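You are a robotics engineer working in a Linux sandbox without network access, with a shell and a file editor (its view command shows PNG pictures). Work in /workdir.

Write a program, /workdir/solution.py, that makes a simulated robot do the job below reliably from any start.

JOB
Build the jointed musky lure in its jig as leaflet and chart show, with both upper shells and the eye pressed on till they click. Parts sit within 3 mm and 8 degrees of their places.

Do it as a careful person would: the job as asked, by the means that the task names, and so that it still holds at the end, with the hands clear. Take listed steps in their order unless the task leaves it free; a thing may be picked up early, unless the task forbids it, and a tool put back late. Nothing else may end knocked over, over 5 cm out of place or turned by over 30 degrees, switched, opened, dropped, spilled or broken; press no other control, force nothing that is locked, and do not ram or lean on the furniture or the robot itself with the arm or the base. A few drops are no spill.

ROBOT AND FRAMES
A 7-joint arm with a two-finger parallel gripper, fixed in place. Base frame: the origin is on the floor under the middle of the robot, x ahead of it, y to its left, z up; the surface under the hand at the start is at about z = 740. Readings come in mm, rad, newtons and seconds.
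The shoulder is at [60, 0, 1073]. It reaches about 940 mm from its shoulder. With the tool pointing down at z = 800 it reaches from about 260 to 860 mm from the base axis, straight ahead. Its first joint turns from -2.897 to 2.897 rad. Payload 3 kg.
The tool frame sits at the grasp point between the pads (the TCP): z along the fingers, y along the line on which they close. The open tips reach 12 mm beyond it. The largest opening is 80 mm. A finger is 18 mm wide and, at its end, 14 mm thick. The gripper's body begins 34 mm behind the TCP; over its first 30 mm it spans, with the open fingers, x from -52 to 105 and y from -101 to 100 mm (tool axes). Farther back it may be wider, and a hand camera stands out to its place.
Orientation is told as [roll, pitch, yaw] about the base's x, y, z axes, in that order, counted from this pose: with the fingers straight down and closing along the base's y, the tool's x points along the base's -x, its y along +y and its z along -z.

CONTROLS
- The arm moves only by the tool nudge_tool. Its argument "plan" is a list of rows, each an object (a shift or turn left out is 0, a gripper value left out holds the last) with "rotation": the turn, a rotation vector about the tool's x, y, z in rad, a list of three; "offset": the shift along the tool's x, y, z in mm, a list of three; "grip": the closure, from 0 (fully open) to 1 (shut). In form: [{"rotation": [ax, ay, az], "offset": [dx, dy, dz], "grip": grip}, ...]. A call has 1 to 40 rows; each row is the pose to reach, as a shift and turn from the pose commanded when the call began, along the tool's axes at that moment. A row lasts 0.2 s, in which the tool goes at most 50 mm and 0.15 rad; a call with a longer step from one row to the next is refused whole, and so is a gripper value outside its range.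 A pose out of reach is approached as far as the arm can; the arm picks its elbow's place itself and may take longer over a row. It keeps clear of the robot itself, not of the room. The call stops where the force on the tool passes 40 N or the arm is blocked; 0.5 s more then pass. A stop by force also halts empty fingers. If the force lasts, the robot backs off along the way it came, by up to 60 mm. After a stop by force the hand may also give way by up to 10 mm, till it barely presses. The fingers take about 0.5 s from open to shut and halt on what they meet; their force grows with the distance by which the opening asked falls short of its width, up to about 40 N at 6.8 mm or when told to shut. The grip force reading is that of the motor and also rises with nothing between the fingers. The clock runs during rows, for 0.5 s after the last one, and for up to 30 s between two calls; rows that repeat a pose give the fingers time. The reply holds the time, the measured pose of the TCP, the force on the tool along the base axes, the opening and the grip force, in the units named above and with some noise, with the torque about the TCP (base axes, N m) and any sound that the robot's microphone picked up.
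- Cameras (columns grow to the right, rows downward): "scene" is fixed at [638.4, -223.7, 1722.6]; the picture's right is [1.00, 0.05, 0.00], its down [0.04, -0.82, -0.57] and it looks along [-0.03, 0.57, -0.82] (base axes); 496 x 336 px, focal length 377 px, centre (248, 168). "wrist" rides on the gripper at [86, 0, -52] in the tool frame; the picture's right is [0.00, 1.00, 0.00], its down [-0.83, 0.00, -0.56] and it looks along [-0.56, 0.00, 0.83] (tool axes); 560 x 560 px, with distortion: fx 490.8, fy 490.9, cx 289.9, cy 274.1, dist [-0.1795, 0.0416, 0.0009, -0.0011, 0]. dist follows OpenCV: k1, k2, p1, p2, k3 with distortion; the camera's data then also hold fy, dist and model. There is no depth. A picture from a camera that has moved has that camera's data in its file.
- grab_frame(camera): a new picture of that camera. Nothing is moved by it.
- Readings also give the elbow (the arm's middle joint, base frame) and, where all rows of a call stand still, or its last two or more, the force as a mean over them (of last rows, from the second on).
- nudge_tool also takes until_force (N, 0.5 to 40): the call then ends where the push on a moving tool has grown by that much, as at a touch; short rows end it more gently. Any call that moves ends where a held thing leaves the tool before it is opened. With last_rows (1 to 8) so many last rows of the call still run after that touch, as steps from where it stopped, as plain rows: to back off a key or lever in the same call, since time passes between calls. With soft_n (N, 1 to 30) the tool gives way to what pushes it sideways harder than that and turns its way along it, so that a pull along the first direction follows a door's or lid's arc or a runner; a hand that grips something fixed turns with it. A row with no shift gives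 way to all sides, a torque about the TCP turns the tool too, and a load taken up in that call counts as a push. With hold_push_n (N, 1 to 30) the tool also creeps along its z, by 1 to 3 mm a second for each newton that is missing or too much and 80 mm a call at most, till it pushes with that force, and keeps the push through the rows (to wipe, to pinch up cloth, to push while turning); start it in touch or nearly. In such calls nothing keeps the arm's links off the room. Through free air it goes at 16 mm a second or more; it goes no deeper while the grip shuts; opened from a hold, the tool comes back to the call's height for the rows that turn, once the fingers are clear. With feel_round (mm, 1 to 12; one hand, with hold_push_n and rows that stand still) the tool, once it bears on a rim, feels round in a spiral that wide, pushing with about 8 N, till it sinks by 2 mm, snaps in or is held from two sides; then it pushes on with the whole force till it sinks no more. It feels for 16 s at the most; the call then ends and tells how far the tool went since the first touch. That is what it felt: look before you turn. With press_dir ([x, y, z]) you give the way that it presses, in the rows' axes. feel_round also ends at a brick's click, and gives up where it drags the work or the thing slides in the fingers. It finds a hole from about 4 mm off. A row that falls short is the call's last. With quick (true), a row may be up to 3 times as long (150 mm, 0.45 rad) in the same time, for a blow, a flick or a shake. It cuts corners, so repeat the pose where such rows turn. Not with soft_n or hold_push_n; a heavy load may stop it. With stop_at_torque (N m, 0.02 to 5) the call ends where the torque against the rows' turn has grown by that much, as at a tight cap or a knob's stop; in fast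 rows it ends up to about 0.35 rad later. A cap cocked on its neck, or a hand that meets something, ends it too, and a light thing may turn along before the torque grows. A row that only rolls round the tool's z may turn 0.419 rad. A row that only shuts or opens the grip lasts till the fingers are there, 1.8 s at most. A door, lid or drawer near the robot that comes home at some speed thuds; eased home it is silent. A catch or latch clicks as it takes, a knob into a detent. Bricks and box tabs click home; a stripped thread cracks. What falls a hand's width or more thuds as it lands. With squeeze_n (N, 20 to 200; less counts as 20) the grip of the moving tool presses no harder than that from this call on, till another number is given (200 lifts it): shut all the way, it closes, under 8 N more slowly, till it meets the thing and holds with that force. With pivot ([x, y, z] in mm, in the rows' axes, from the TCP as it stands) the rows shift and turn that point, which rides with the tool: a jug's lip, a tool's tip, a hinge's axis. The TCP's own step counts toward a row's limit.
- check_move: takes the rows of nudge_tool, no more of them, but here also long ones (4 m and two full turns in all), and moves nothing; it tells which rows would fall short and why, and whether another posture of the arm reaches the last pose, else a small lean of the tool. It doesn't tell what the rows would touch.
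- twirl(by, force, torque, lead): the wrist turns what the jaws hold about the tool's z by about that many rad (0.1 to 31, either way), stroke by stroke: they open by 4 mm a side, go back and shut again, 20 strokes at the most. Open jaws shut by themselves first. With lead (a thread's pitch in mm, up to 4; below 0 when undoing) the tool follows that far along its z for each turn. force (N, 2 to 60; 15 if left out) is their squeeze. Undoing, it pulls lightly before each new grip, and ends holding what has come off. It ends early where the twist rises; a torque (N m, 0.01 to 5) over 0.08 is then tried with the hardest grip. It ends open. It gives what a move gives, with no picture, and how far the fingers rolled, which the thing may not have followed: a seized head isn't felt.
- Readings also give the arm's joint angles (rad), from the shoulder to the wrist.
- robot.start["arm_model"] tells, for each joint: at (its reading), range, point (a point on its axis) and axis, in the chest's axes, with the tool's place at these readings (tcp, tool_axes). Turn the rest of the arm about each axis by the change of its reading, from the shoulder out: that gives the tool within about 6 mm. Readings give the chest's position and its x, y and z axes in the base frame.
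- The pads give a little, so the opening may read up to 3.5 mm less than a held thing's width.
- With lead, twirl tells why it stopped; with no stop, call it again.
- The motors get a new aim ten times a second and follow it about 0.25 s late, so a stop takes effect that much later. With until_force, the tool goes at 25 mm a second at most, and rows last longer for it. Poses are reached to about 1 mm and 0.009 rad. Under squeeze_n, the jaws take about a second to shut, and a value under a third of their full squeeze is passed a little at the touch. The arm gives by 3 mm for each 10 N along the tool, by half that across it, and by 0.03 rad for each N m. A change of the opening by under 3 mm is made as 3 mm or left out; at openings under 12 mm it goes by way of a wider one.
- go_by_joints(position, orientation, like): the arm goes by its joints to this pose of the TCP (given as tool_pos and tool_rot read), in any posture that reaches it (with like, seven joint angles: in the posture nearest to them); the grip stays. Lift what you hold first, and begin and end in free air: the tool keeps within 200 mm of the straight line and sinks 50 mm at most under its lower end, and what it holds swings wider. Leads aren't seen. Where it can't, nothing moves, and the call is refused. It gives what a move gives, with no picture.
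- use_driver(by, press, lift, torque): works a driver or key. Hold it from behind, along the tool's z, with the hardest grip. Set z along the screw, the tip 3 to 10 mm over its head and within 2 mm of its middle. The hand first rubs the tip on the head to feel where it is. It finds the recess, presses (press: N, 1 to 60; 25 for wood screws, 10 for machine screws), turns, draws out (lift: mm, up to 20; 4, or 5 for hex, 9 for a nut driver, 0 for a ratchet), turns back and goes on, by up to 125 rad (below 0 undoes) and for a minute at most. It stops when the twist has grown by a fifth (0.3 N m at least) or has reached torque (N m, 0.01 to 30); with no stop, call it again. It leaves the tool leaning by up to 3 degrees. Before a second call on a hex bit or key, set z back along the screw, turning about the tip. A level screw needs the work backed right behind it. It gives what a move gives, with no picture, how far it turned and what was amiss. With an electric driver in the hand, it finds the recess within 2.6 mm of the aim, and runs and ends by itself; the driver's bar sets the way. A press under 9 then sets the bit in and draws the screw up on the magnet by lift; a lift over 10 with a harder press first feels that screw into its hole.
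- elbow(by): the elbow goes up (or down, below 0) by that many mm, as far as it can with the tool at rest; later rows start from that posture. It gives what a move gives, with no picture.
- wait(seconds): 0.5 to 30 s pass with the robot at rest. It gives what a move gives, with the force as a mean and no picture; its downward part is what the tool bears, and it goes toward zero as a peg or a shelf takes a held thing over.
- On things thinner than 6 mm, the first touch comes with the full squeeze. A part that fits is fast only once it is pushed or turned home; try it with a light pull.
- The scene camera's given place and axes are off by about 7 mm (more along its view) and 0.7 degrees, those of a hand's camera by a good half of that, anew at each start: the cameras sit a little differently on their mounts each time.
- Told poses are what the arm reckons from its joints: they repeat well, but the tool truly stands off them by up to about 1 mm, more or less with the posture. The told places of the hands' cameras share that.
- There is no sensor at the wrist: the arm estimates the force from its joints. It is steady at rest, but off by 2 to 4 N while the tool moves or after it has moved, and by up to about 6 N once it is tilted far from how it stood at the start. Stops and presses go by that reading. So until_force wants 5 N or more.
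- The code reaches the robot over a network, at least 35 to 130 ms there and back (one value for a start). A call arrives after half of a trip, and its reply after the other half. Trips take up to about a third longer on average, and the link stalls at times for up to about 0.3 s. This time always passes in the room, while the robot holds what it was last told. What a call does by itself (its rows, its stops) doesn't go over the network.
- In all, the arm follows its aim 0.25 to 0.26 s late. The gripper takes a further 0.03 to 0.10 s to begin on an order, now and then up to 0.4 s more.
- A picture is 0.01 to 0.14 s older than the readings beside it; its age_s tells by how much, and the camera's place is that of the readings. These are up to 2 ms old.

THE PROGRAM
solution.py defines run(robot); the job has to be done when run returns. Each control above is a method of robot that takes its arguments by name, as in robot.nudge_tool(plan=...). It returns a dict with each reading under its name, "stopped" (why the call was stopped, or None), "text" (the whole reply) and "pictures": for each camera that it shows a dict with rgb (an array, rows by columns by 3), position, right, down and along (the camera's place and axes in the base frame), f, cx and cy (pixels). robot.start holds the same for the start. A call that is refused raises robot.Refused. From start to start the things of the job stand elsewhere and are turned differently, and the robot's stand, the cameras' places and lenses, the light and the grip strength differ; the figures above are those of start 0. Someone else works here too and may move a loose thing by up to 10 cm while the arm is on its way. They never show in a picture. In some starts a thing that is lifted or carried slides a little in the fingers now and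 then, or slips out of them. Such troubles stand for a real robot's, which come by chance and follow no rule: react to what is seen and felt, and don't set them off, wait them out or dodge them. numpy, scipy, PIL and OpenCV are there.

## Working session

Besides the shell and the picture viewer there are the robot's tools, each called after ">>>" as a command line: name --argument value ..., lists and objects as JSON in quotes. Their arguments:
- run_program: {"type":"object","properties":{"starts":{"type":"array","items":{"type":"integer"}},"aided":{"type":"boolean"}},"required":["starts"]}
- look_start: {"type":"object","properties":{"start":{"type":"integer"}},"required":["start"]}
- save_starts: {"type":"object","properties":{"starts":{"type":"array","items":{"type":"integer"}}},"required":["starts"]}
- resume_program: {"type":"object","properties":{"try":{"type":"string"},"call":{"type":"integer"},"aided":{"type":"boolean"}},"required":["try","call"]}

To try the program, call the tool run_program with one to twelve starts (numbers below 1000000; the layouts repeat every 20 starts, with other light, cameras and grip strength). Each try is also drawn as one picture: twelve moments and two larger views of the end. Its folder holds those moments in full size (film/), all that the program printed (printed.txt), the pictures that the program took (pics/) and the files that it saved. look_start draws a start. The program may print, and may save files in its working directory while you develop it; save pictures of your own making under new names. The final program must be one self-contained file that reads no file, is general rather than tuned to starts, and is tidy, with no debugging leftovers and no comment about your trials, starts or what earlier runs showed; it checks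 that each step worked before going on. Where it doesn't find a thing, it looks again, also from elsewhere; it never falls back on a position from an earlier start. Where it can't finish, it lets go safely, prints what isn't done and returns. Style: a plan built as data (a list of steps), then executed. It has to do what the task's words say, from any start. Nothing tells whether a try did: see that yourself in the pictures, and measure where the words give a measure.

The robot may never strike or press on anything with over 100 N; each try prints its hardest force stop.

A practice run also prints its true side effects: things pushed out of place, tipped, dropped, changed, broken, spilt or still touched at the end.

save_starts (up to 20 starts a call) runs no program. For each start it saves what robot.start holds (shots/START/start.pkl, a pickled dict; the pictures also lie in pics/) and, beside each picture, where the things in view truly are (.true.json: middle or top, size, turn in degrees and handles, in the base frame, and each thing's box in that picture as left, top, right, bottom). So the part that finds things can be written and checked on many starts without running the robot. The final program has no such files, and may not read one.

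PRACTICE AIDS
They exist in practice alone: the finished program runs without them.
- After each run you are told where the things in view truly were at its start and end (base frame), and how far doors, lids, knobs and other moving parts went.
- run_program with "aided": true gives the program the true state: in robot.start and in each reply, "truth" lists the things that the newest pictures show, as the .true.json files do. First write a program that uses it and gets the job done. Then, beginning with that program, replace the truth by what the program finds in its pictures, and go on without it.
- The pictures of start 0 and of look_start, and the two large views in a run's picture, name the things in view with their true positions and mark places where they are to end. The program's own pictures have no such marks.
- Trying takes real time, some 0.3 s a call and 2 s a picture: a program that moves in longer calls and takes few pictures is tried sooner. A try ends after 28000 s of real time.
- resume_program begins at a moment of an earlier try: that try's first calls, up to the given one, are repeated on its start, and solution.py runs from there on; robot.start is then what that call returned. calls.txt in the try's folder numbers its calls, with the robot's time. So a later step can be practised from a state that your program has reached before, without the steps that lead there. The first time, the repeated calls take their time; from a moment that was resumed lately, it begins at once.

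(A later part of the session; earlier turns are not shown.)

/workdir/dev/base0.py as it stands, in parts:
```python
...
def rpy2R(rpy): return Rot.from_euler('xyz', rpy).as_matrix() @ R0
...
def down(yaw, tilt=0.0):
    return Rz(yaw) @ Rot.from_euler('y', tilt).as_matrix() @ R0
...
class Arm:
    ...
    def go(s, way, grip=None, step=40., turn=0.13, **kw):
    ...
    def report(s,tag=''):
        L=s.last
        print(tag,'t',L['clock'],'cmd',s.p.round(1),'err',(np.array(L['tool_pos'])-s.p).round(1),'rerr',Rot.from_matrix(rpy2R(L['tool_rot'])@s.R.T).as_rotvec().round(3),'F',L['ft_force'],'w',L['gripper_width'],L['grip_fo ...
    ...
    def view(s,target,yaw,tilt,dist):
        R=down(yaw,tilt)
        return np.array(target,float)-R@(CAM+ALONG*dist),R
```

View /workdir/dev/a.png

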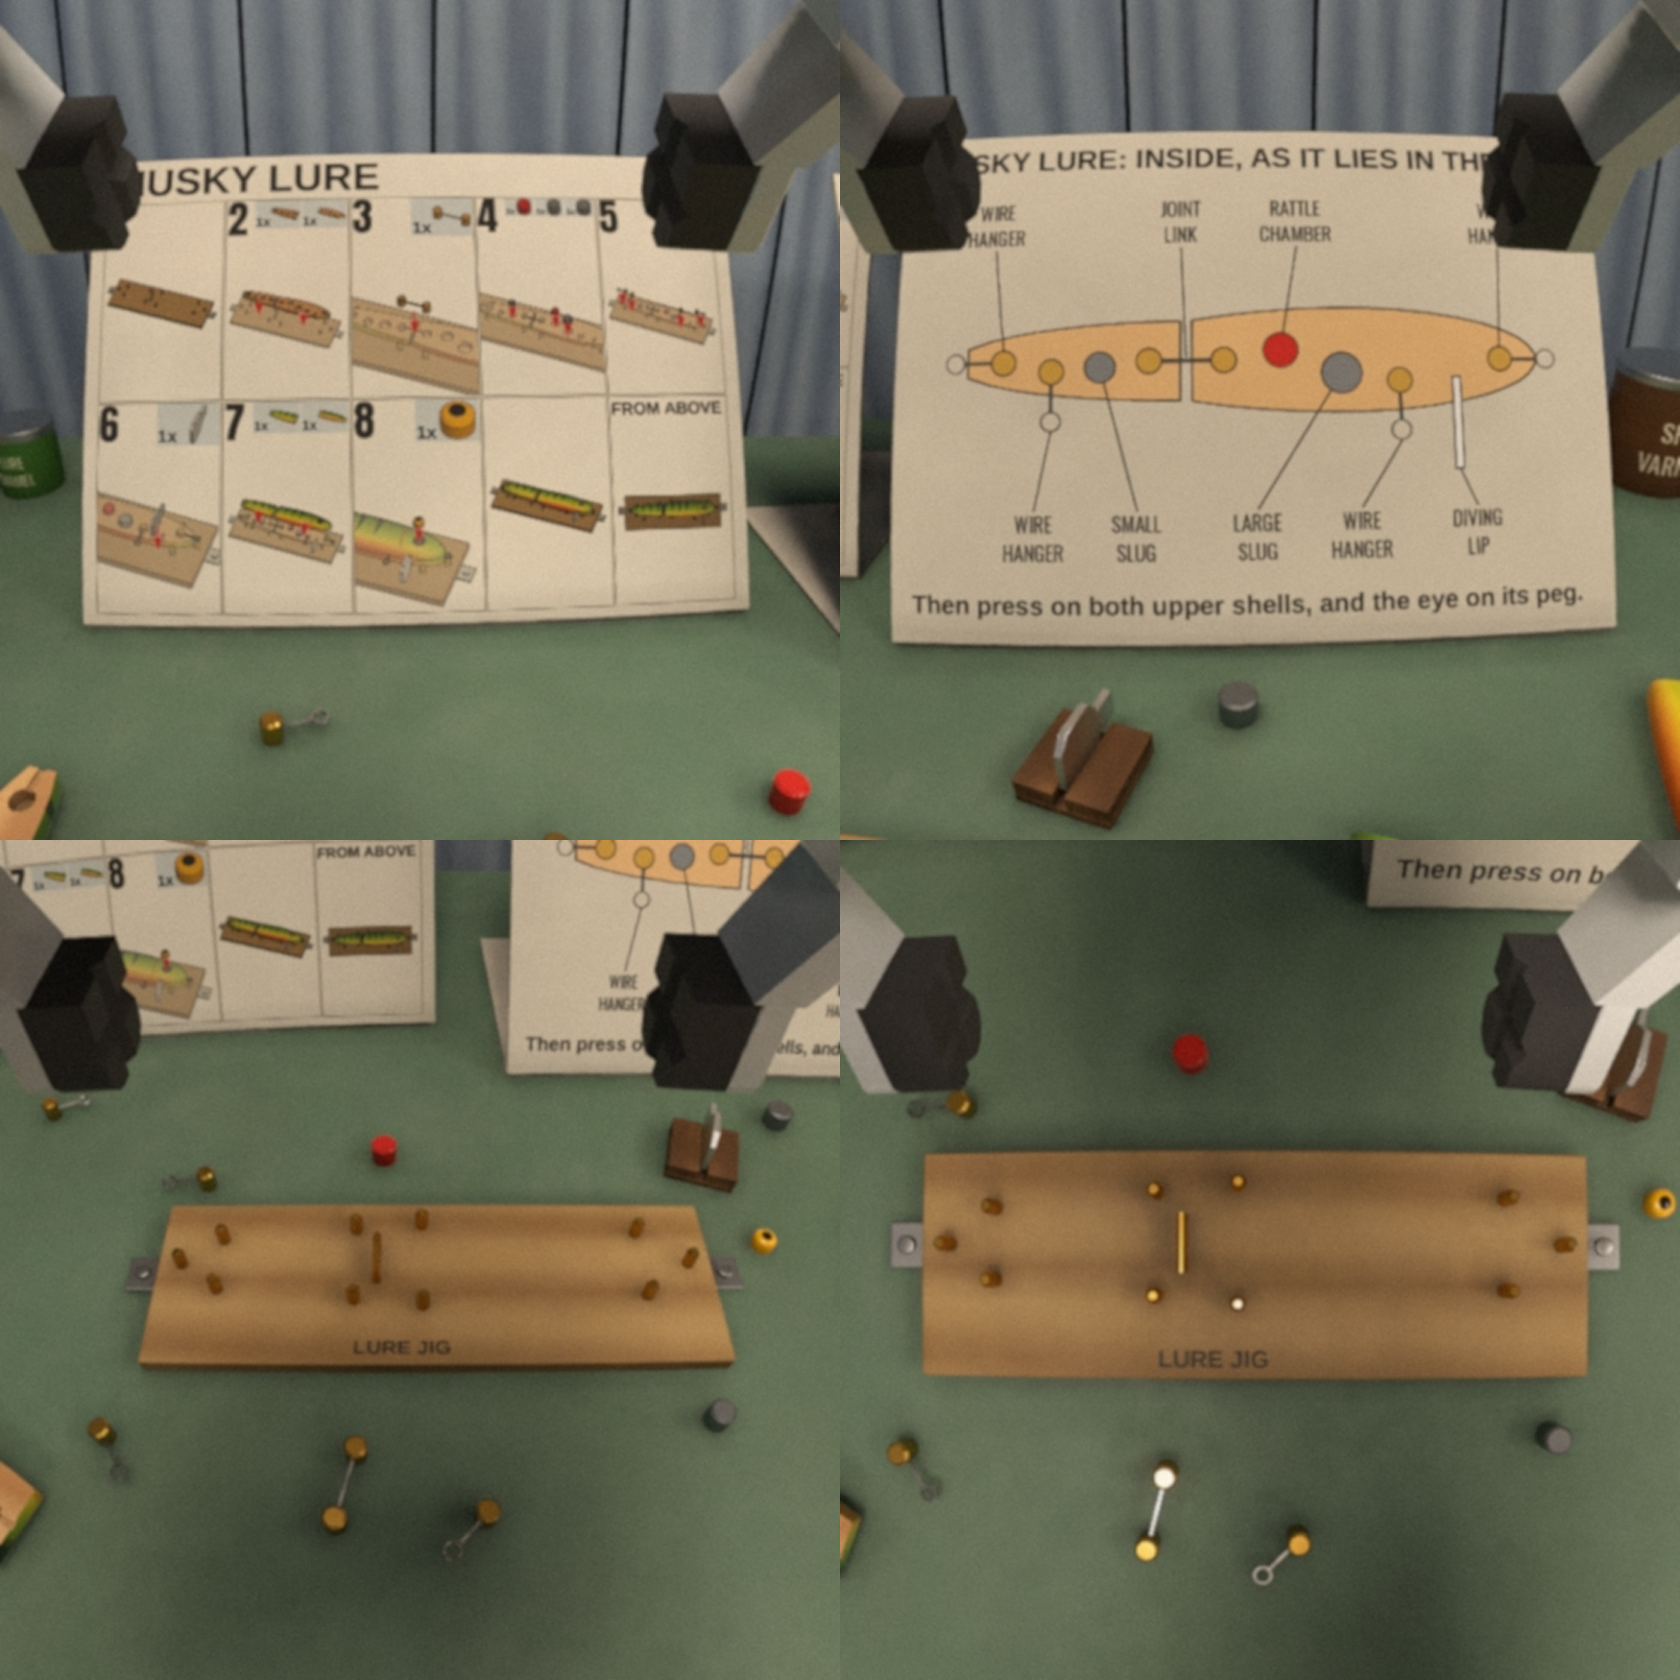

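View /workdir/dev/b.png

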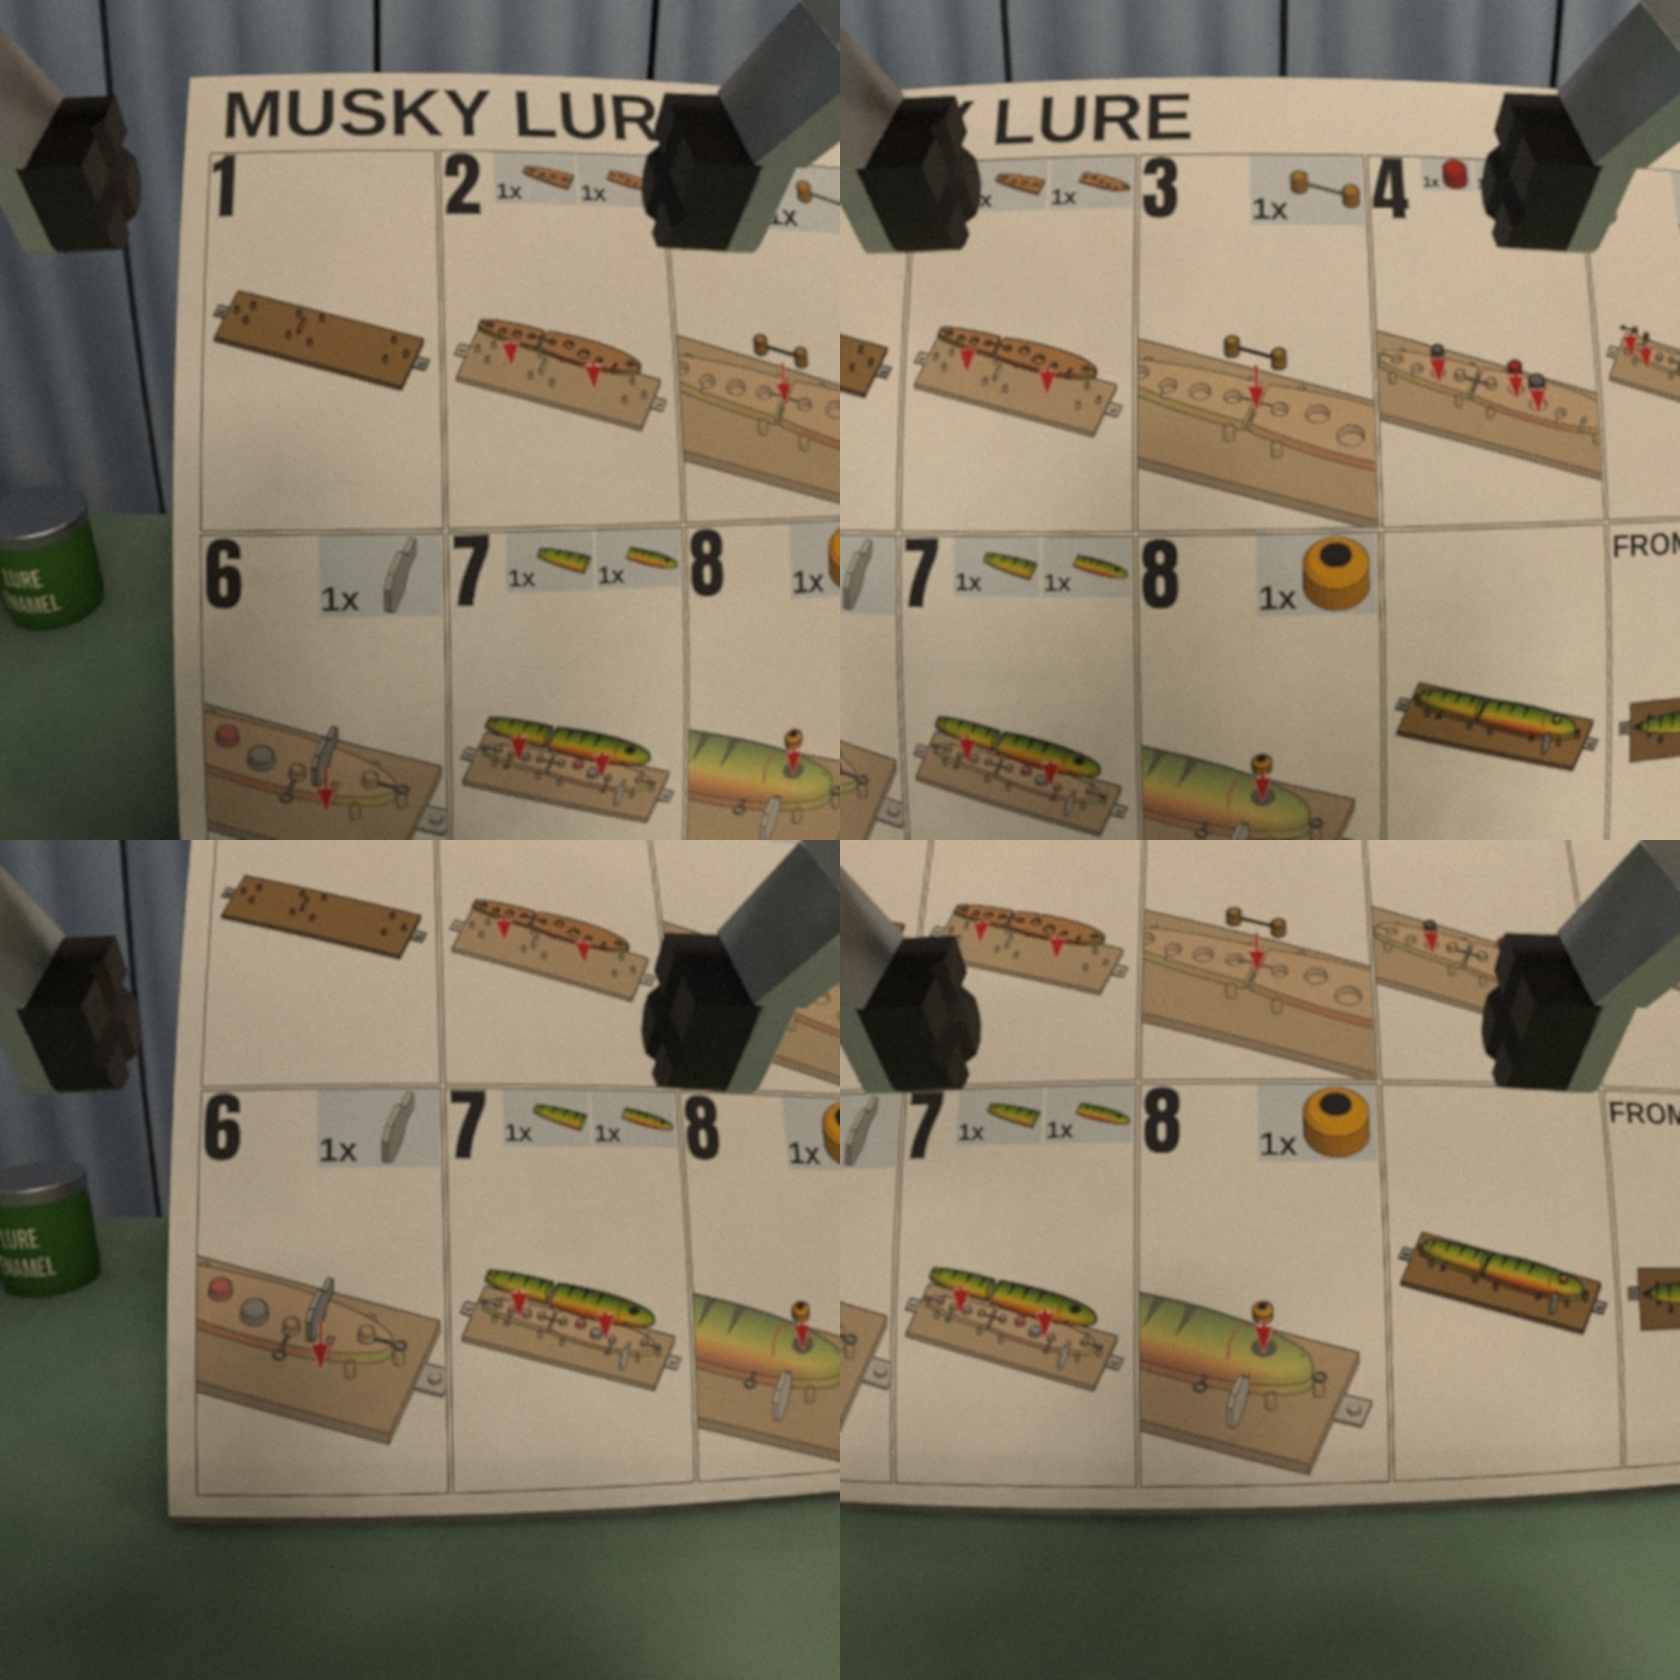

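View /workdir/dev/c.png

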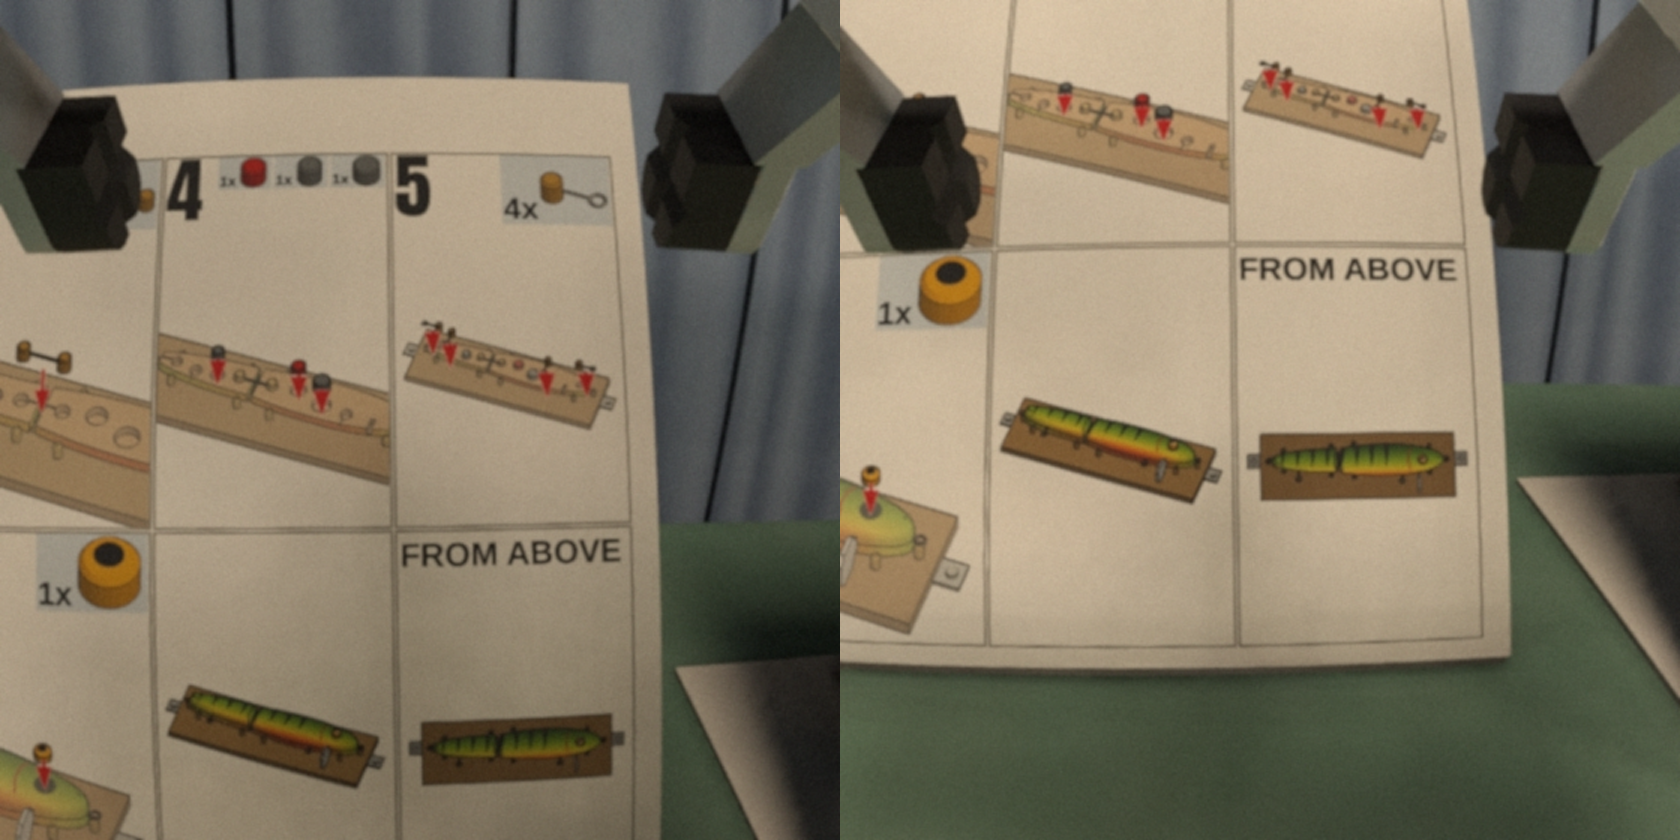

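```bash
cd /workdir; python3 -c "
import json,pickle,numpy as np
for s in range(20):
    d=pickle.load(open(f'shots/{s}/start.pkl','rb'))
    t=json.load(open(f'shots/{s}/pics/000_scene.true.json'))
    m=d['arm_model']
    far=[(x['name'],x['centre'][:2],round(np.hypot(x['centre'][0]-60,x['centre'][1])),round(x['yaw']-np.degrees(np.arctan2(x['centre'][1],x['centre'][0]-60)))) for x in t['things'] if np.hypot(x['centre'][0]-60,x['centre'][1])>785]
    print(s,m['point'][0],m['range'][6],far)
"

```

```text
0 [60.0, 0.0, 0.0] [-3.64774, 2.07694] [('large ballast slug', [804.0, 342.0], 819, -167), ('upper head shell', [897.0, 124.0], 846, -154)]
1 [60.0, 0.0, 0.0] [-3.64774, 2.07694] [('upper tail shell', [797.0, 336.0], 810, 76)]
2 [60.0, 0.0, 0.0] [-3.64774, 2.07694] [('lower tail shell', [364.0, 820.0], 875, 49), ('wire hanger', [402.0, 734.0], 810, 6), ('joint link', [733.0, 451.0], 810, -64), ('diving lip', [691.0, 512.0], 813, -100)]
3 [60.0, 0.0, 0.0] [-3.64774, 2.07694] [('wire hanger', [361.0, 822.0], 875, 5), ('wire hanger', [340.0, 735.0], 787, -139), ('joint link', [299.0, 794.0], 829, -189), ('diving lip', [719.0, 433.0], 789, -50), ('upper head shell', [829.0, 259.0], 811, -75)]
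4 [60.0, 0.0, 0.0] [-3.64774, 2.07694] [('wire hanger', [284.0, 789.0], 820, 66), ('wire hanger', [220.0, 822.0], 837, -3), ('rattle chamber', [757.0, 383.0], 795, 2), ('diving lip', [718.0, 456.0], 801, -68)]
5 [60.0, 0.0, 0.0] [-3.64774, 2.07694] [('upper head shell', [836.0, 272.0], 822, -50)]
6 [60.0, 0.0, 0.0] [-3.64774, 2.07694] [('wire hanger', [336.0, 786.0], 833, -143), ('glass eye', [838.0, 174.0], 797, -100)]
7 [60.0, 0.0, 0.0] [-3.64774, 2.07694] []
8 [60.0, 0.0, 0.0] [-3.64774, 2.07694] [('lower head shell', [278.0, 808.0], 837, -118), ('lower tail shell', [417.0, 713.0], 797, -104), ('upper tail shell', [852.0, 151.0], 806, 161), ('glass eye', [814.0, 370.0], 840, -88)]
9 [60.0, 0.0, 0.0] [-3.64774, 2.07694] [('wire hanger', [196.0, 802.0], 813, 54), ('wire hanger', [307.0, 749.0], 789, 18)]
10 [60.0, 0.0, 0.0] [-3.64774, 2.07694] [('lower tail shell', [308.0, 783.0], 821, -183), ('diving lip', [766.0, 423.0], 823, -54), ('upper head shell', [855.0, 213.0], 823, 126)]
11 [60.0, 0.0, 0.0] [-3.64774, 2.07694] [('small ballast slug', [724.0, 472.0], 815, 77), ('upper head shell', [805.0, 271.0], 793, -55), ('glass eye', [875.0, 163.0], 831, -175)]
12 [60.0, 0.0, 0.0] [-3.64774, 2.07694] [('small ballast slug', [830.0, 309.0], 830, 24)]
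13 [60.0, 0.0, 0.0] [-3.64774, 2.07694] [('diving lip', [745.0, 427.0], 807, -40)]
14 [60.0, 0.0, 0.0] [-3.64774, 2.07694] [('lower tail shell', [331.0, 807.0], 851, -161), ('upper tail shell', [843.0, 147.0], 797, -92)]
15 [60.0, 0.0, 0.0] [-3.64774, 2.07694] []
16 [60.0, 0.0, 0.0] [-3.64774, 2.07694] [('wire hanger', [634.0, 572.0], 810, -193), ('small ballast slug', [930.0, 153.0], 883, -20), ('upper tail shell', [826.0, 184.0], 788, -2)]
17 [60.0, 0.0, 0.0] [-3.64774, 2.07694] [('wire hanger', [541.0, 650.0], 809, -65), ('wire hanger', [268.0, 787.0], 814, 59), ('upper tail shell', [936.0, 125.0], 885, 110)]
18 [60.0, 0.0, 0.0] [-3.64774, 2.07694] []
19 [60.0, 0.0, 0.0] [-3.64774, 2.07694] [('wire hanger', [119.0, 815.0], 817, -183), ('wire hanger', [286.0, 808.0], 839, -69), ('rattle chamber', [501.0, 661.0], 795, -59), ('upper tail shell', [776.0, 359.0], 801, 101)]
```

```bash
cd /workdir; python3 -c "
import json,pickle,numpy as np,sys
sys.path.insert(0,'dev')
from base0 import *
np.set_printoptions(suppress=True,precision=4,linewidth=200)
for s in range(20):
    d=pickle.load(open(f'shots/{s}/start.pkl','rb'))
    p=d['pictures']['wrist']; R=rpy2R(d['tool_rot']); m=d['arm_model']
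    Rm=np.array(m['tool_axes']).T
    g=cv2.cvtColor(p['rgb'],cv2.COLOR_RGB2GRAY).astype(float)
    print(s,(R.T@(p['position']-d['tool_pos'])).round(1),(Rm.T@(p['position']-m['tcp']-np.array(d['chest position']))).round(1),Rm.T@p['along'],Rm.T@p['right'],p['f'],p['cx'],p['cy'],p['dist'], round(np.median(abs(cv2.Laplacian(g,-1))),1), round(np.percentile(abs(cv2.Sobel(g,-1,1,0)),99.9)))
"
cat dev/base0.py > solution.py; cat >> solution.py <<'E'
def run(robot):
    a=Arm(robot)
    y=np.radians(45)
    a.go([([400,330,1050],down(y))])
    T=robot.grab_frame(camera='scene')['truth']
    def snap(n):
        p=dict(robot.grab_frame(camera='wrist')['pictures']['wrist']); p['tool_pos']=a.last['tool_pos']; p['tool_rot']=a.last['tool_rot']; p['q']=a.last['joint angles']
        pickle.dump(p,open(f'{n}.pkl','wb')); a.report(n)
    snap('over')
    J=np.array([527,442,750.]); u=np.array([0.6,-0.8,0])
    k=0
    for du,yy,tl,d in [(0,45,0,330),(0,45,.55,330),(0,135,0.2,330),(0,-45,0.2,330),(0,-130,0,250),(-100,-130,0,170),(0,-130,0,170),(100,-130,0,170),(100,-45,0,170),(0,-45,0,170),(-100,-45,0,170),(-110,45,0,150),(0,45,0,150),(110,45,0,150),(110,45,.55,170),(0,45,.55,170),(-110,45,.55,170)]:
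        a.go([a.view(J+u*du,np.radians(yy),tl,d)]); snap(f'jig{k}'); k+=1
    seen=set()
    for t in T:
        n=t['name'].replace(' ','_')
        if n in seen or n in ('leaflet','lure_chart','slotted_block'): continue
        if n=='wire_hanger' and t['centre'][0]>300: continue
        seen.add(n); print(t)
        c=np.array(t['centre']); big='shell' in n
        d=(200 if 'head' in n else 160) if big else 135
        views=[(45,.55,d+20),(45,0,d),(-5,0,d),(95,0,d)]
        if c[0]+c[1]<1000: views=[(45,.55,d+20),(45,0,d),(135,0,d),(-45,0,d),(-135,0,d)]
        if n in('diving_lip','glass_eye','joint_link'): views+=[(45,-.3,170),(15,-.3,170)]
        for k,(yy,tl,dd) in enumerate(views):
            p,R=a.view(c,np.radians(yy),tl,dd)
            if k==0: a.go([(np.r_[a.p[:2],900],a.R),(np.r_[p[:2],900],R),(p,R)])
            else: a.go([(p,R)])
            snap(f'{n}{k}')
E
```

```text
0 [ 87.1   0.6 -52.5] [ 87.    0.7 -52.3] [-0.5607  0.0008  0.828 ] [ 0.0002  1.     -0.0008] 490.8 289.9 274.1 [-0.1795  0.0416  0.0009 -0.0011  0.    ] 3.0 190
1 [ 85.5   0.2 -52.5] [ 85.6   0.2 -52.6] [-0.5616 -0.0011  0.8274] [0.0003 1.     0.0016] 490.8 289.9 274.1 [-0.1795  0.0416  0.0009 -0.0011  0.    ] 3.0 265
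2 [ 86.8  -0.7 -52.3] [ 86.8  -1.  -52.4] [-0.563   0.0012  0.8266] [ 0.0015  1.     -0.0004] 490.8 289.9 274.1 [-0.1795  0.0416  0.0009 -0.0011  0.    ] 5.0 378
3 [ 88.3   0.8 -51.1] [ 88.4   0.7 -51.1] [-0.5619  0.0021  0.8271] [ 0.0014  1.     -0.0015] 490.8 289.9 274.1 [-0.1795  0.0416  0.0009 -0.0011  0.    ] 2.0 336
4 [ 86.8   0.5 -52.1] [ 86.5   0.7 -52.2] [-0.5622  0.0005  0.8269] [ 0.0003  1.     -0.0005] 490.8 289.9 274.1 [-0.1795  0.0416  0.0009 -0.0011  0.    ] 4.0 368
5 [ 87.    0.2 -52.1] [ 87.4  -0.1 -52. ] [-0.5614  0.0003  0.8275] [0.0011 1.     0.0004] 490.8 289.9 274.1 [-0.1795  0.0416  0.0009 -0.0011  0.    ] 3.0 357
6 [ 86.   -0.4 -52.3] [ 85.8  -0.5 -52.2] [-0.5633 -0.0009  0.8263] [-0.0016  1.     -0.0002] 490.8 289.9 274.1 [-0.1795  0.0416  0.0009 -0.0011  0.    ] 4.0 341
7 [ 87.9  -0.7 -51.6] [ 87.8  -0.7 -51.7] [-0.5618 -0.0011  0.8273] [-0.0014  1.      0.0004] 490.8 289.9 274.1 [-0.1795  0.0416  0.0009 -0.0011  0.    ] 3.0 393
8 [ 86.3   0.9 -52.1] [ 86.3   0.6 -52.3] [-0.5624  0.0003  0.8269] [-0.0003  1.     -0.0004] 490.8 289.9 274.1 [-0.1795  0.0416  0.0009 -0.0011  0.    ] 4.0 430
9 [ 87.2   0.5 -52.5] [ 87.1   0.8 -52.2] [-0.5618 -0.0004  0.8272] [0.0013 1.     0.0014] 490.8 289.9 274.1 [-0.1795  0.0416  0.0009 -0.0011  0.    ] 5.0 259
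10 [ 86.5  -0.7 -52.1] [ 86.6  -0.6 -52.3] [-0.5624 -0.001   0.8269] [-0.      1.      0.0012] 490.8 289.9 274.1 [-0.1795  0.0416  0.0009 -0.0011  0.    ] 2.0 391
11 [ 86.8   0.7 -52.7] [ 86.9   1.1 -52.8] [-0.5611 -0.0002  0.8277] [0.0006 1.     0.0005] 490.8 289.9 274.1 [-0.1795  0.0416  0.0009 -0.0011  0.    ] 2.0 228
12 [ 86.9   0.4 -52. ] [ 86.9   0.3 -52. ] [-0.5619 -0.      0.8273] [0.0023 1.     0.0016] 490.8 289.9 274.1 [-0.1795  0.0416  0.0009 -0.0011  0.    ] 2.0 428
13 [ 86.9   0.  -52. ] [ 86.9   0.3 -52.1] [-0.5619  0.0001  0.8272] [0.0013 1.     0.0007] 490.8 289.9 274.1 [-0.1795  0.0416  0.0009 -0.0011  0.    ] 4.0 342
14 [ 85.4   0.1 -52.6] [ 85.3   0.1 -52.6] [-0.5623  0.0027  0.8269] [ 0.0027  1.     -0.0014] 490.8 289.9 274.1 [-0.1795  0.0416  0.0009 -0.0011  0.    ] 2.0 464
15 [ 86.9  -0.2 -52.2] [ 87.1  -0.3 -52.4] [-0.5637  0.0006  0.826 ] [ 0.0007  1.     -0.0002] 490.8 289.9 274.1 [-0.1795  0.0416  0.0009 -0.0011  0.    ] 4.0 227
16 [ 85.5   0.3 -52.3] [ 85.3   0.5 -52.4] [-0.5621 -0.0004  0.8271] [0.0001 1.     0.0006] 490.8 289.9 274.1 [-0.1795  0.0416  0.0009 -0.0011  0.    ] 2.0 228
17 [ 87.4   0.5 -52.4] [ 87.2   0.5 -52.3] [-0.5631  0.0011  0.8264] [0.0029 1.     0.0007] 490.8 289.9 274.1 [-0.1795  0.0416  0.0009 -0.0011  0.    ] 2.0 494
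18 [ 86.7  -0.7 -52.6] [ 86.6  -0.8 -52.5] [-0.5634 -0.0018  0.8262] [-0.0017  1.      0.001 ] 490.8 289.9 274.1 [-0.1795  0.0416  0.0009 -0.0011  0.    ] 2.0 305
19 [ 85.2   0.6 -52.3] [ 85.8   0.4 -52.4] [-0.5613  0.0004  0.8276] [0.001  1.     0.0003] 490.8 289.9 274.1 [-0.1795  0.0416  0.0009 -0.0011  0.    ] 2.0 323
```

>>> run_program --starts '[15]' --aided true

```text
start 15: the program ran to its end; ended at 159 s after 143 calls; force stops 0; side effects: none; picture: runs/003_start15/film.png
truly, at the start (base frame, mm): lower head shell middle [353.0, 372.0, 749.0], turned -23.0 degrees; lower tail shell middle [249.0, 699.0, 749.0], turned 30.0 degrees; wire hanger middle [618.0, 481.0, 748.0], turned -83.0 degrees; wire hanger middle [328.0, 618.0, 748.0], turned 171.0 degrees; wire hanger middle [224.0, 519.0, 748.0], turned -67.0 degrees; joint link middle [489.0, 649.0, 748.0], turned 47.0 degrees; large ballast slug middle [512.0, 233.0, 748.0], turned 75.0 degrees; small ballast slug middle [710.0, 352.0, 748.0], turned -139.0 degrees; rattle chamber middle [486.0, 313.0, 748.0], turned 126.0 degrees; diving lip middle [679.0, 442.0, 763.0], turned -71.0 degrees; upper head shell middle [592.0, 118.0, 751.0], turned -135.0 degrees; upper tail shell middle [776.0, 183.0, 749.0], turned 35.0 degrees; glass eye middle [713.0, 248.0, 745.0], turned -175.0 degrees
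truly, at the end (base frame, mm): lower head shell middle [353.0, 372.0, 749.0], turned -23.0 degrees; lower tail shell middle [249.0, 699.0, 749.0], turned 30.0 degrees; wire hanger middle [618.0, 481.0, 748.0], turned -83.0 degrees; joint link middle [489.0, 649.0, 748.0], turned 47.0 degrees; large ballast slug middle [512.0, 233.0, 748.0], turned 75.0 degrees; small ballast slug middle [710.0, 352.0, 748.0], turned -139.0 degrees; rattle chamber middle [486.0, 313.0, 748.0], turned 126.0 degrees; diving lip middle [679.0, 442.0, 763.0], turned -71.0 degrees; upper head shell middle [592.0, 118.0, 751.0], turned -135.0 degrees; upper tail shell middle [776.0, 183.0, 749.0], turned 35.0 degrees; glass eye middle [713.0, 248.0, 745.0], turned -175.0 degrees
ail shell', 'centre': [776.0, 183.0, 749.0], 'size': [110.0, 41.0, 18.0], 'yaw': 35.0, 'tilt': 0, 'foot_top_z': [740.0, 758.0]}
upper_tail_shell0 t 134.1 cmd [802.8 209.8 839.5] err [-714.8  434.8   75.6] rerr [ 0.14  -1.114 -1.204] F [0.4, 1.9, 0.7] w 79.9 0.0 q [2.225, 0.784, -0.756, 1.566, 0.087, 1.223, 2.075] []
upper_tail_shell1 t 134.9 cmd [773.3 180.3 829.4] err [-685.7  464.4   85.6] rerr [ 0.071 -0.545 -1.305] F [-0.1, 3.0, 0.8] w 79.9 0.1 q [2.227, 0.792, -0.756, 1.557, 0.082, 1.234, 2.079] []
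upper_tail_shell2 t 138.2 cmd [778.7 180.3 829.4] err [-690.   460.    87.6] rerr [ 0.069 -0.548 -1.3  ] F [0.4, 2.4, 2.2] w 79.9 0.1 q [2.005, 0.67, -0.457, 1.576, -0.159, 1.236, 0.646] []
upper_tail_shell3 t 141.4 cmd [773.3 185.7 829.4] err [-682.6  457.2   87.3] rerr [-0.312 -0.4    0.25 ] F [-0.9, 2.1, 0.3] w 79.9 0.1 q [2.224, 0.777, -0.752, 1.571, 0.07, 1.223, 2.059] []
upper_tail_shell4 t 142.2 cmd [778.7 185.7 829.4] err [-687.9  457.2   87.2] rerr [-0.578 -0.072  1.785] F [-1.0, 2.0, 0.2] w 79.9 0.1 q [2.222, 0.777, -0.75, 1.571, 0.07, 1.223, 2.058] []
{'name': 'glass eye', 'centre': [713.0, 248.0, 745.0], 'size': [15.0, 15.0, 11.0], 'yaw': -175.0, 'tilt': 0, 'foot_top_z': [740.0, 751.0]}
glass_eye0 t 143.1 cmd [740.6 275.6 810.5] err [-657.4  371.8  121.2] rerr [ 0.142 -1.122 -1.18 ] F [0.0, 1.9, 1.2] w 79.9 0.1 q [2.224, 0.771, -0.75, 1.534, 0.065, 1.267, 2.063] []
glass_eye1 t 143.9 cmd [720.2 255.2 804.7] err [-637.4  392.4  126.7] rerr [ 0.069 -0.562 -1.279] F [-0.3, 1.3, 0.2] w 79.9 0.1 q [2.225, 0.782, -0.752, 1.52, 0.056, 1.283, 2.068] []
glass_eye2 t 147.2 cmd [705.8 255.2 804.7] err [-625.1  406.1  121.9] rerr [ 0.068 -0.559 -1.283] F [-0.5, 2.2, 1.0] w 79.9 0.1 q [1.984, 0.731, -0.44, 1.442, -0.15, 1.314, 0.623] []
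glass_eye3 t 150.4 cmd [720.2 240.8 804.7] err [-644.   411.2  121.2] rerr [-0.323 -0.417  0.252] F [0.5, 0.8, 0.8] w 79.9 0.0 q [2.22, 0.801, -0.742, 1.496, 0.065, 1.288, 2.077] []
glass_eye4 t 151.3 cmd [705.8 240.8 804.7] err [-630.   411.2  121. ] rerr [-0.6   -0.076  1.785] F [0.0, 0.4, 0.7] w 79.9 0.0 q [2.22, 0.801, -0.742, 1.496, 0.063, 1.288, 2.075] []
glass_eye5 t 157.0 cmd [688.1 223.1 827. ] err [-603.8  423.9  130.7] rerr [-0.602 -0.077  1.785] F [-0.7, 1.9, -0.3] w 79.9 0.0 q [1.684, 0.482, -0.12, 1.681, -0.157, 1.105, -0.963] []
glass_eye6 t 158.7 cmd [679.  238.9 827. ] err [-606.8  394.6  128.5] rerr [-0.601 -0.075  1.781] F [0.0, 1.7, 0.1] w 79.9 0.1 q [1.843, 0.405, -0.248, 1.848, -0.257, 0.935, -0.358] []
```

```bash
cd /workdir; cut -c1-170 runs/003_start15/printed.txt | head -48
```

```text
over t 2.1 cmd [ 400.  330. 1050.] err [ 0.5 -0.4 -0.2] rerr [ 0.002  0.002 -0.001] F [-0.7, 0.5, 0.0] w 79.9 0.0 q [1.124, -0.206, -0.344, 2.346, -0.08, 0.991, 0.047] []
jig0 t 3.4 cmd [456.9 371.9 971.1] err [ 0.4  0.6 -0.3] rerr [-0.001  0.004 -0.001] F [-0.5, 1.0, 0.3] w 79.9 0.1 q [1.103, 0.126, -0.354, 2.196, 0.061, 0.831, -0.073] []
jig1 t 5.7 cmd [549.  464.  990.4] err [-0.7 -0.8 -0.6] rerr [ 0.002 -0.002  0.005] F [-0.8, 1.0, -0.2] w 79.9 0.1 q [0.855, 1.114, -0.304, 0.501, 0.223, 2.093, -0.091] [
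jig2 t 8.9 cmd [564.7 404.3 986.4] err [-0.2  0.6 -0.6] rerr [ 0.002 -0.001  0.007] F [0.2, 0.4, -0.4] w 79.9 0.0 q [0.948, 0.382, -0.253, 1.798, -0.129, 0.958, -1.576] [
jig3 t 14.6 cmd [489.3 479.7 986.4] err [0.1 0.5 0.4] rerr [ 0.006  0.003 -0.004] F [-0.7, 0.2, -1.0] w 79.9 0.0 q [1.269, 0.424, -0.541, 1.78, 0.489, 1.049, 1.299] []
jig4 t 17.4 cmd [561.9 483.6 904.9] err [-16.9   0.6  19.7] rerr [ 0.052 -0.     0.347] F [-0.5, 1.0, 0.4] w 79.9 0.1 q [1.728, 1.414, -1.562, 1.578, 1.466, 1.562, 2.073]
jig5 t 18.6 cmd [473.  529.2 838.7] err [ 29.  -38.6  58.6] rerr [0.054 0.004 0.355] F [-0.1, -0.1, -1.8] w 79.9 0.0 q [1.855, 1.482, -1.571, 1.7, 1.536, 1.564, 2.07] []
jig6 t 19.9 cmd [533.  449.2 838.7] err [ 52.9 -12.   54.6] rerr [0.055 0.004 0.355] F [-0.5, 0.1, -0.4] w 79.9 0.1 q [1.634, 1.426, -1.51, 1.585, 1.482, 1.52, 1.967] []
jig7 t 21.1 cmd [593.  369.2 838.7] err [77.8 13.  51. ] rerr [0.054 0.005 0.355] F [-0.1, 0.0, 0.3] w 79.9 0.0 q [1.377, 1.443, -1.492, 1.391, 1.484, 1.534, 1.906] []
jig8 t 24.1 cmd [580.4 368.6 838.7] err [78.2  9.1 50.9] rerr [0.055 0.002 0.357] F [-0.2, 0.3, -0.7] w 79.9 0.0 q [1.422, 1.405, -1.464, 1.464, 1.447, 1.497, 0.4] []
jig9 t 25.5 cmd [520.4 448.6 838.7] err [ 54.1 -17.   54.6] rerr [0.054 0.    0.354] F [-0.4, 0.7, -0.3] w 79.9 0.1 q [1.676, 1.388, -1.485, 1.648, 1.447, 1.482, 0.471] [
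jig10 t 26.8 cmd [460.4 528.6 838.7] err [ 29.8 -43.   57.7] rerr [ 0.053 -0.001  0.352] F [-1.3, 1.2, 0.0] w 79.9 0.0 q [1.895, 1.389, -1.508, 1.754, 1.456, 1.478, 0.585
jig11 t 30.0 cmd [462.3 531.3 822.2] err [ 28.7 -41.4  58.3] rerr [0.055 0.002 0.355] F [-0.6, 0.7, -0.7] w 79.9 0.0 q [1.88, 1.353, -1.447, 1.738, 1.429, 1.417, -0.979] 
jig12 t 31.3 cmd [528.3 443.3 822.2] err [ 54.7 -13.2  54.7] rerr [0.055 0.005 0.351] F [-1.2, 1.0, -1.5] w 79.9 0.0 q [1.641, 1.377, -1.436, 1.62, 1.436, 1.442, -1.098] 
jig13 t 32.7 cmd [594.3 355.3 822.2] err [81.5 15.3 50.5] rerr [0.054 0.007 0.351] F [-0.7, 1.1, 0.0] w 79.9 0.0 q [1.356, 1.403, -1.414, 1.401, 1.429, 1.463, -1.164] []
jig14 t 34.5 cmd [620.1 381.1 830.5] err [65.4 12.4 49.1] rerr [ 0.188 -0.095  0.35 ] F [-2.3, 1.9, 0.0] w 79.9 0.0 q [0.888, 1.489, -1.4, 0.478, 1.173, 1.84, -0.754] []
jig15 t 36.0 cmd [554.1 469.1 830.5] err [ 39.1 -17.3  55.6] rerr [ 0.188 -0.093  0.349] F [-1.4, 1.3, -0.1] w 79.9 0.1 q [1.347, 1.401, -1.384, 1.044, 1.1, 1.756, -0.829
jig16 t 37.3 cmd [488.1 557.1 830.5] err [ 12.9 -46.   62. ] rerr [ 0.186 -0.095  0.347] F [-0.6, 0.1, -0.5] w 79.9 0.1 q [1.587, 1.367, -1.398, 1.203, 1.11, 1.761, -0.74
{'name': 'lower head shell', 'centre': [353.0, 372.0, 749.0], 'size': [180.0, 54.0, 18.0], 'yaw': -23.0, 'tilt': 0, 'foot_top_z': [740.0, 758.0]}
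lower_head_shell0 t 39.5 cmd [378.5 397.5 879.5] err [ 72.9 -80.   20.7] rerr [ 0.188 -0.091  0.347] F [-0.5, -0.6, 0.2] w 79.9 0.0 q [1.976, 1.318, -1.531, 2.032, 1.058,
lower_head_shell1 t 41.1 cmd [334.5 353.5 862.5] err [ 91.8 -86.8   8.2] rerr [ 0.186 -0.095  0.349] F [-0.5, 0.5, -0.1] w 79.9 0.1 q [2.189, 1.215, -1.525, 2.527, 1.614,
lower_head_shell2 t 44.5 cmd [371.5 353.5 862.5] err [ 89.4 -75.2  13.3] rerr [ 0.188 -0.093  0.351] F [-1.4, 0.2, -2.3] w 79.9 0.0 q [2.077, 1.243, -1.517, 2.416, 1.602,
lower_head_shell3 t 50.1 cmd [334.5 390.5 862.5] err [ 79.5 -90.5  14. ] rerr [ 0.185 -0.093  0.346] F [-0.7, 1.1, -1.3] w 79.9 0.1 q [2.25, 1.211, -1.531, 2.499, 1.597, 
lower_head_shell4 t 53.4 cmd [371.5 390.5 862.5] err [ 76.8 -77.9  19.3] rerr [ 0.187 -0.095  0.346] F [0.5, 0.7, -1.1] w 79.9 0.1 q [2.136, 1.211, -1.515, 2.391, 1.576, 
{'name': 'wire hanger', 'centre': [224.0, 519.0, 748.0], 'size': [37.0, 12.0, 16.0], 'yaw': -67.0, 'tilt': 0, 'foot_top_z': [740.0, 756.0]}
wire_hanger0 t 59.8 cmd [251.6 546.6 813.5] err [  32.3 -119.9   31. ] rerr [ 0.186 -0.094  0.35 ] F [0.5, 0.7, 1.0] w 79.9 0.0 q [2.269, 0.967, -1.26, 2.124, 0.922, 1.31
wire_hanger1 t 62.0 cmd [231.2 526.2 807.7] err [  41.3 -124.4   26.1] rerr [ 0.191 -0.093  0.352] F [-0.7, 0.3, -1.0] w 79.9 0.0 q [2.183, 0.396, -0.93, 2.553, 1.21, 0.3
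wire_hanger2 t 65.4 cmd [216.8 526.2 807.7] err [  42.1 -129.2   23.5] rerr [ 0.191 -0.093  0.353] F [-0.7, 1.0, -1.6] w 79.9 0.1 q [1.965, 0.284, -0.689, 2.604, 1.063, 0
wire_hanger3 t 71.0 cmd [231.2 511.8 807.7] err [  46.5 -123.1   23.4] rerr [ 0.186 -0.091  0.346] F [-0.2, 0.2, -0.9] w 79.9 0.0 q [2.325, 0.501, -1.084, 2.559, 1.344, 0
wire_hanger4 t 74.4 cmd [216.8 511.8 807.7] err [  47.3 -128.    21.9] rerr [ 0.188 -0.095  0.349] F [-0.2, 0.0, -0.3] w 79.9 0.0 q [2.405, 0.517, -1.122, 2.587, 1.4, 0.4
{'name': 'joint link', 'centre': [489.0, 649.0, 748.0], 'size': [50.0, 12.0, 16.0], 'yaw': 47.0, 'tilt': 0, 'foot_top_z': [740.0, 756.0]}
joint_link0 t 75.3 cmd [516.6 676.6 813.5] err [-252.7 -292.9   17.9] rerr [-0.309 -0.372 -2.744] F [-1.2, 0.3, 0.3] w 79.9 0.1 q [2.412, 0.511, -1.131, 2.59, 1.388, 0.44
joint_link1 t 76.2 cmd [496.2 656.2 807.7] err [-232.4 -272.5   23.8] rerr [ 0.134  0.265 -2.775] F [-1.4, 0.3, 0.4] w 79.9 0.2 q [2.412, 0.511, -1.131, 2.588, 1.388, 0.4
joint_link2 t 77.1 cmd [499.2 648.1 807.7] err [-235.4 -264.4   23.7] rerr [ 0.193  0.152 -1.909] F [-1.3, 0.2, 0.5] w 79.9 0.0 q [2.412, 0.511, -1.131, 2.588, 1.388, 0.4
joint_link3 t 80.5 cmd [488.1 659.2 807.7] err [-210.6 -269.3   25.8] rerr [ 0.19   0.152 -1.908] F [-0.7, -0.4, -0.9] w 79.9 0.1 q [2.215, 0.401, -0.977, 2.571, 1.237, 0
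joint_link4 t 83.7 cmd [464.1 624.1 830. ] err [-212.1 -204.6   31.2] rerr [ 0.19   0.153 -1.911] F [-1.6, 1.1, -0.1] w 79.9 0.1 q [2.478, 0.475, -1.196, 2.508, 0.497, 0.
joint_link5 t 84.8 cmd [455.  639.9 830. ] err [-199.8 -219.7   31.7] rerr [ 0.201  0.104 -1.496] F [-0.2, 1.6, 0.6] w 79.9 0.0 q [2.468, 0.499, -1.201, 2.482, 0.555, 0.5
{'name': 'large ballast slug', 'centre': [512.0, 233.0, 748.0], 'size': [20.0, 20.0, 16.0], 'yaw': 75.0, 'tilt': 0, 'foot_top_z': [740.0, 756.0]}
large_ballast_slug0 t 85.6 cmd [539.6 260.6 813.5] err [-284.4  159.5   49.3] rerr [-0.057 -0.822 -1.979] F [-0.2, 1.2, 0.0] w 79.9 0.0 q [2.471, 0.497, -1.206, 2.484, 0.
large_ballast_slug1 t 86.5 cmd [519.2 240.2 807.7] err [-263.9  179.8   55. ] rerr [ 0.099 -0.183 -2.036] F [-0.2, 1.1, 0.0] w 79.9 0.1 q [2.471, 0.497, -1.206, 2.484, 0.
large_ballast_slug2 t 89.7 cmd [504.8 240.2 807.7] err [-243.1  192.9   55.6] rerr [ 0.102 -0.176 -2.03 ] F [-0.6, 0.5, -0.1] w 79.9 0.0 q [2.124, 0.304, -0.913, 2.463, 0
large_ballast_slug3 t 92.9 cmd [519.2 225.8 807.7] err [-267.2  203.8   53.7] rerr [-0.05  -0.167 -0.433] F [-1.1, 0.2, -0.6] w 79.9 0.0 q [2.447, 0.504, -1.175, 2.457, 0
large_ballast_slug4 t 93.8 cmd [504.8 225.8 807.7] err [-252.7  203.9   53.8] rerr [-0.161 -0.085  1.125] F [-1.2, 0.5, -0.9] w 79.9 0.0 q [2.447, 0.506, -1.175, 2.456, 0
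{'name': 'small ballast slug', 'centre': [710.0, 352.0, 748.0], 'size': [15.0, 15.0, 16.0], 'yaw': -139.0, 'tilt': 0, 'foot_top_z': [740.0, 756.0]}
small_ballast_slug0 t 94.6 cmd [737.6 379.6 813.5] err [-486.6   51.1   53. ] rerr [-0.05  -0.819 -1.952] F [0.3, 0.9, -1.0] w 79.9 0.1 q [2.47, 0.499, -1.199, 2.457, 0.5
small_ballast_slug1 t 95.5 cmd [717.2 359.2 807.7] err [-466.1   71.6   58.8] rerr [ 0.096 -0.182 -2.008] F [0.4, 0.8, -1.0] w 79.9 0.1 q [2.47, 0.501, -1.199, 2.456, 0.5
small_ballast_slug2 t 96.3 cmd [720.2 351.1 807.7] err [-469.1   79.7   58.8] rerr [ 0.009 -0.182 -1.138] F [0.3, 0.8, -1.1] w 79.9 0.0 q [2.47, 0.499, -1.199, 2.457, 0.5
small_ballast_slug3 t 99.8 cmd [709.1 362.2 807.7] err [-452.2   82.7   58.7] rerr [ 0.017 -0.187 -1.14 ] F [-0.1, 2.0, -0.4] w 79.9 0.0 q [2.091, 0.304, -0.867, 2.433, 0
```

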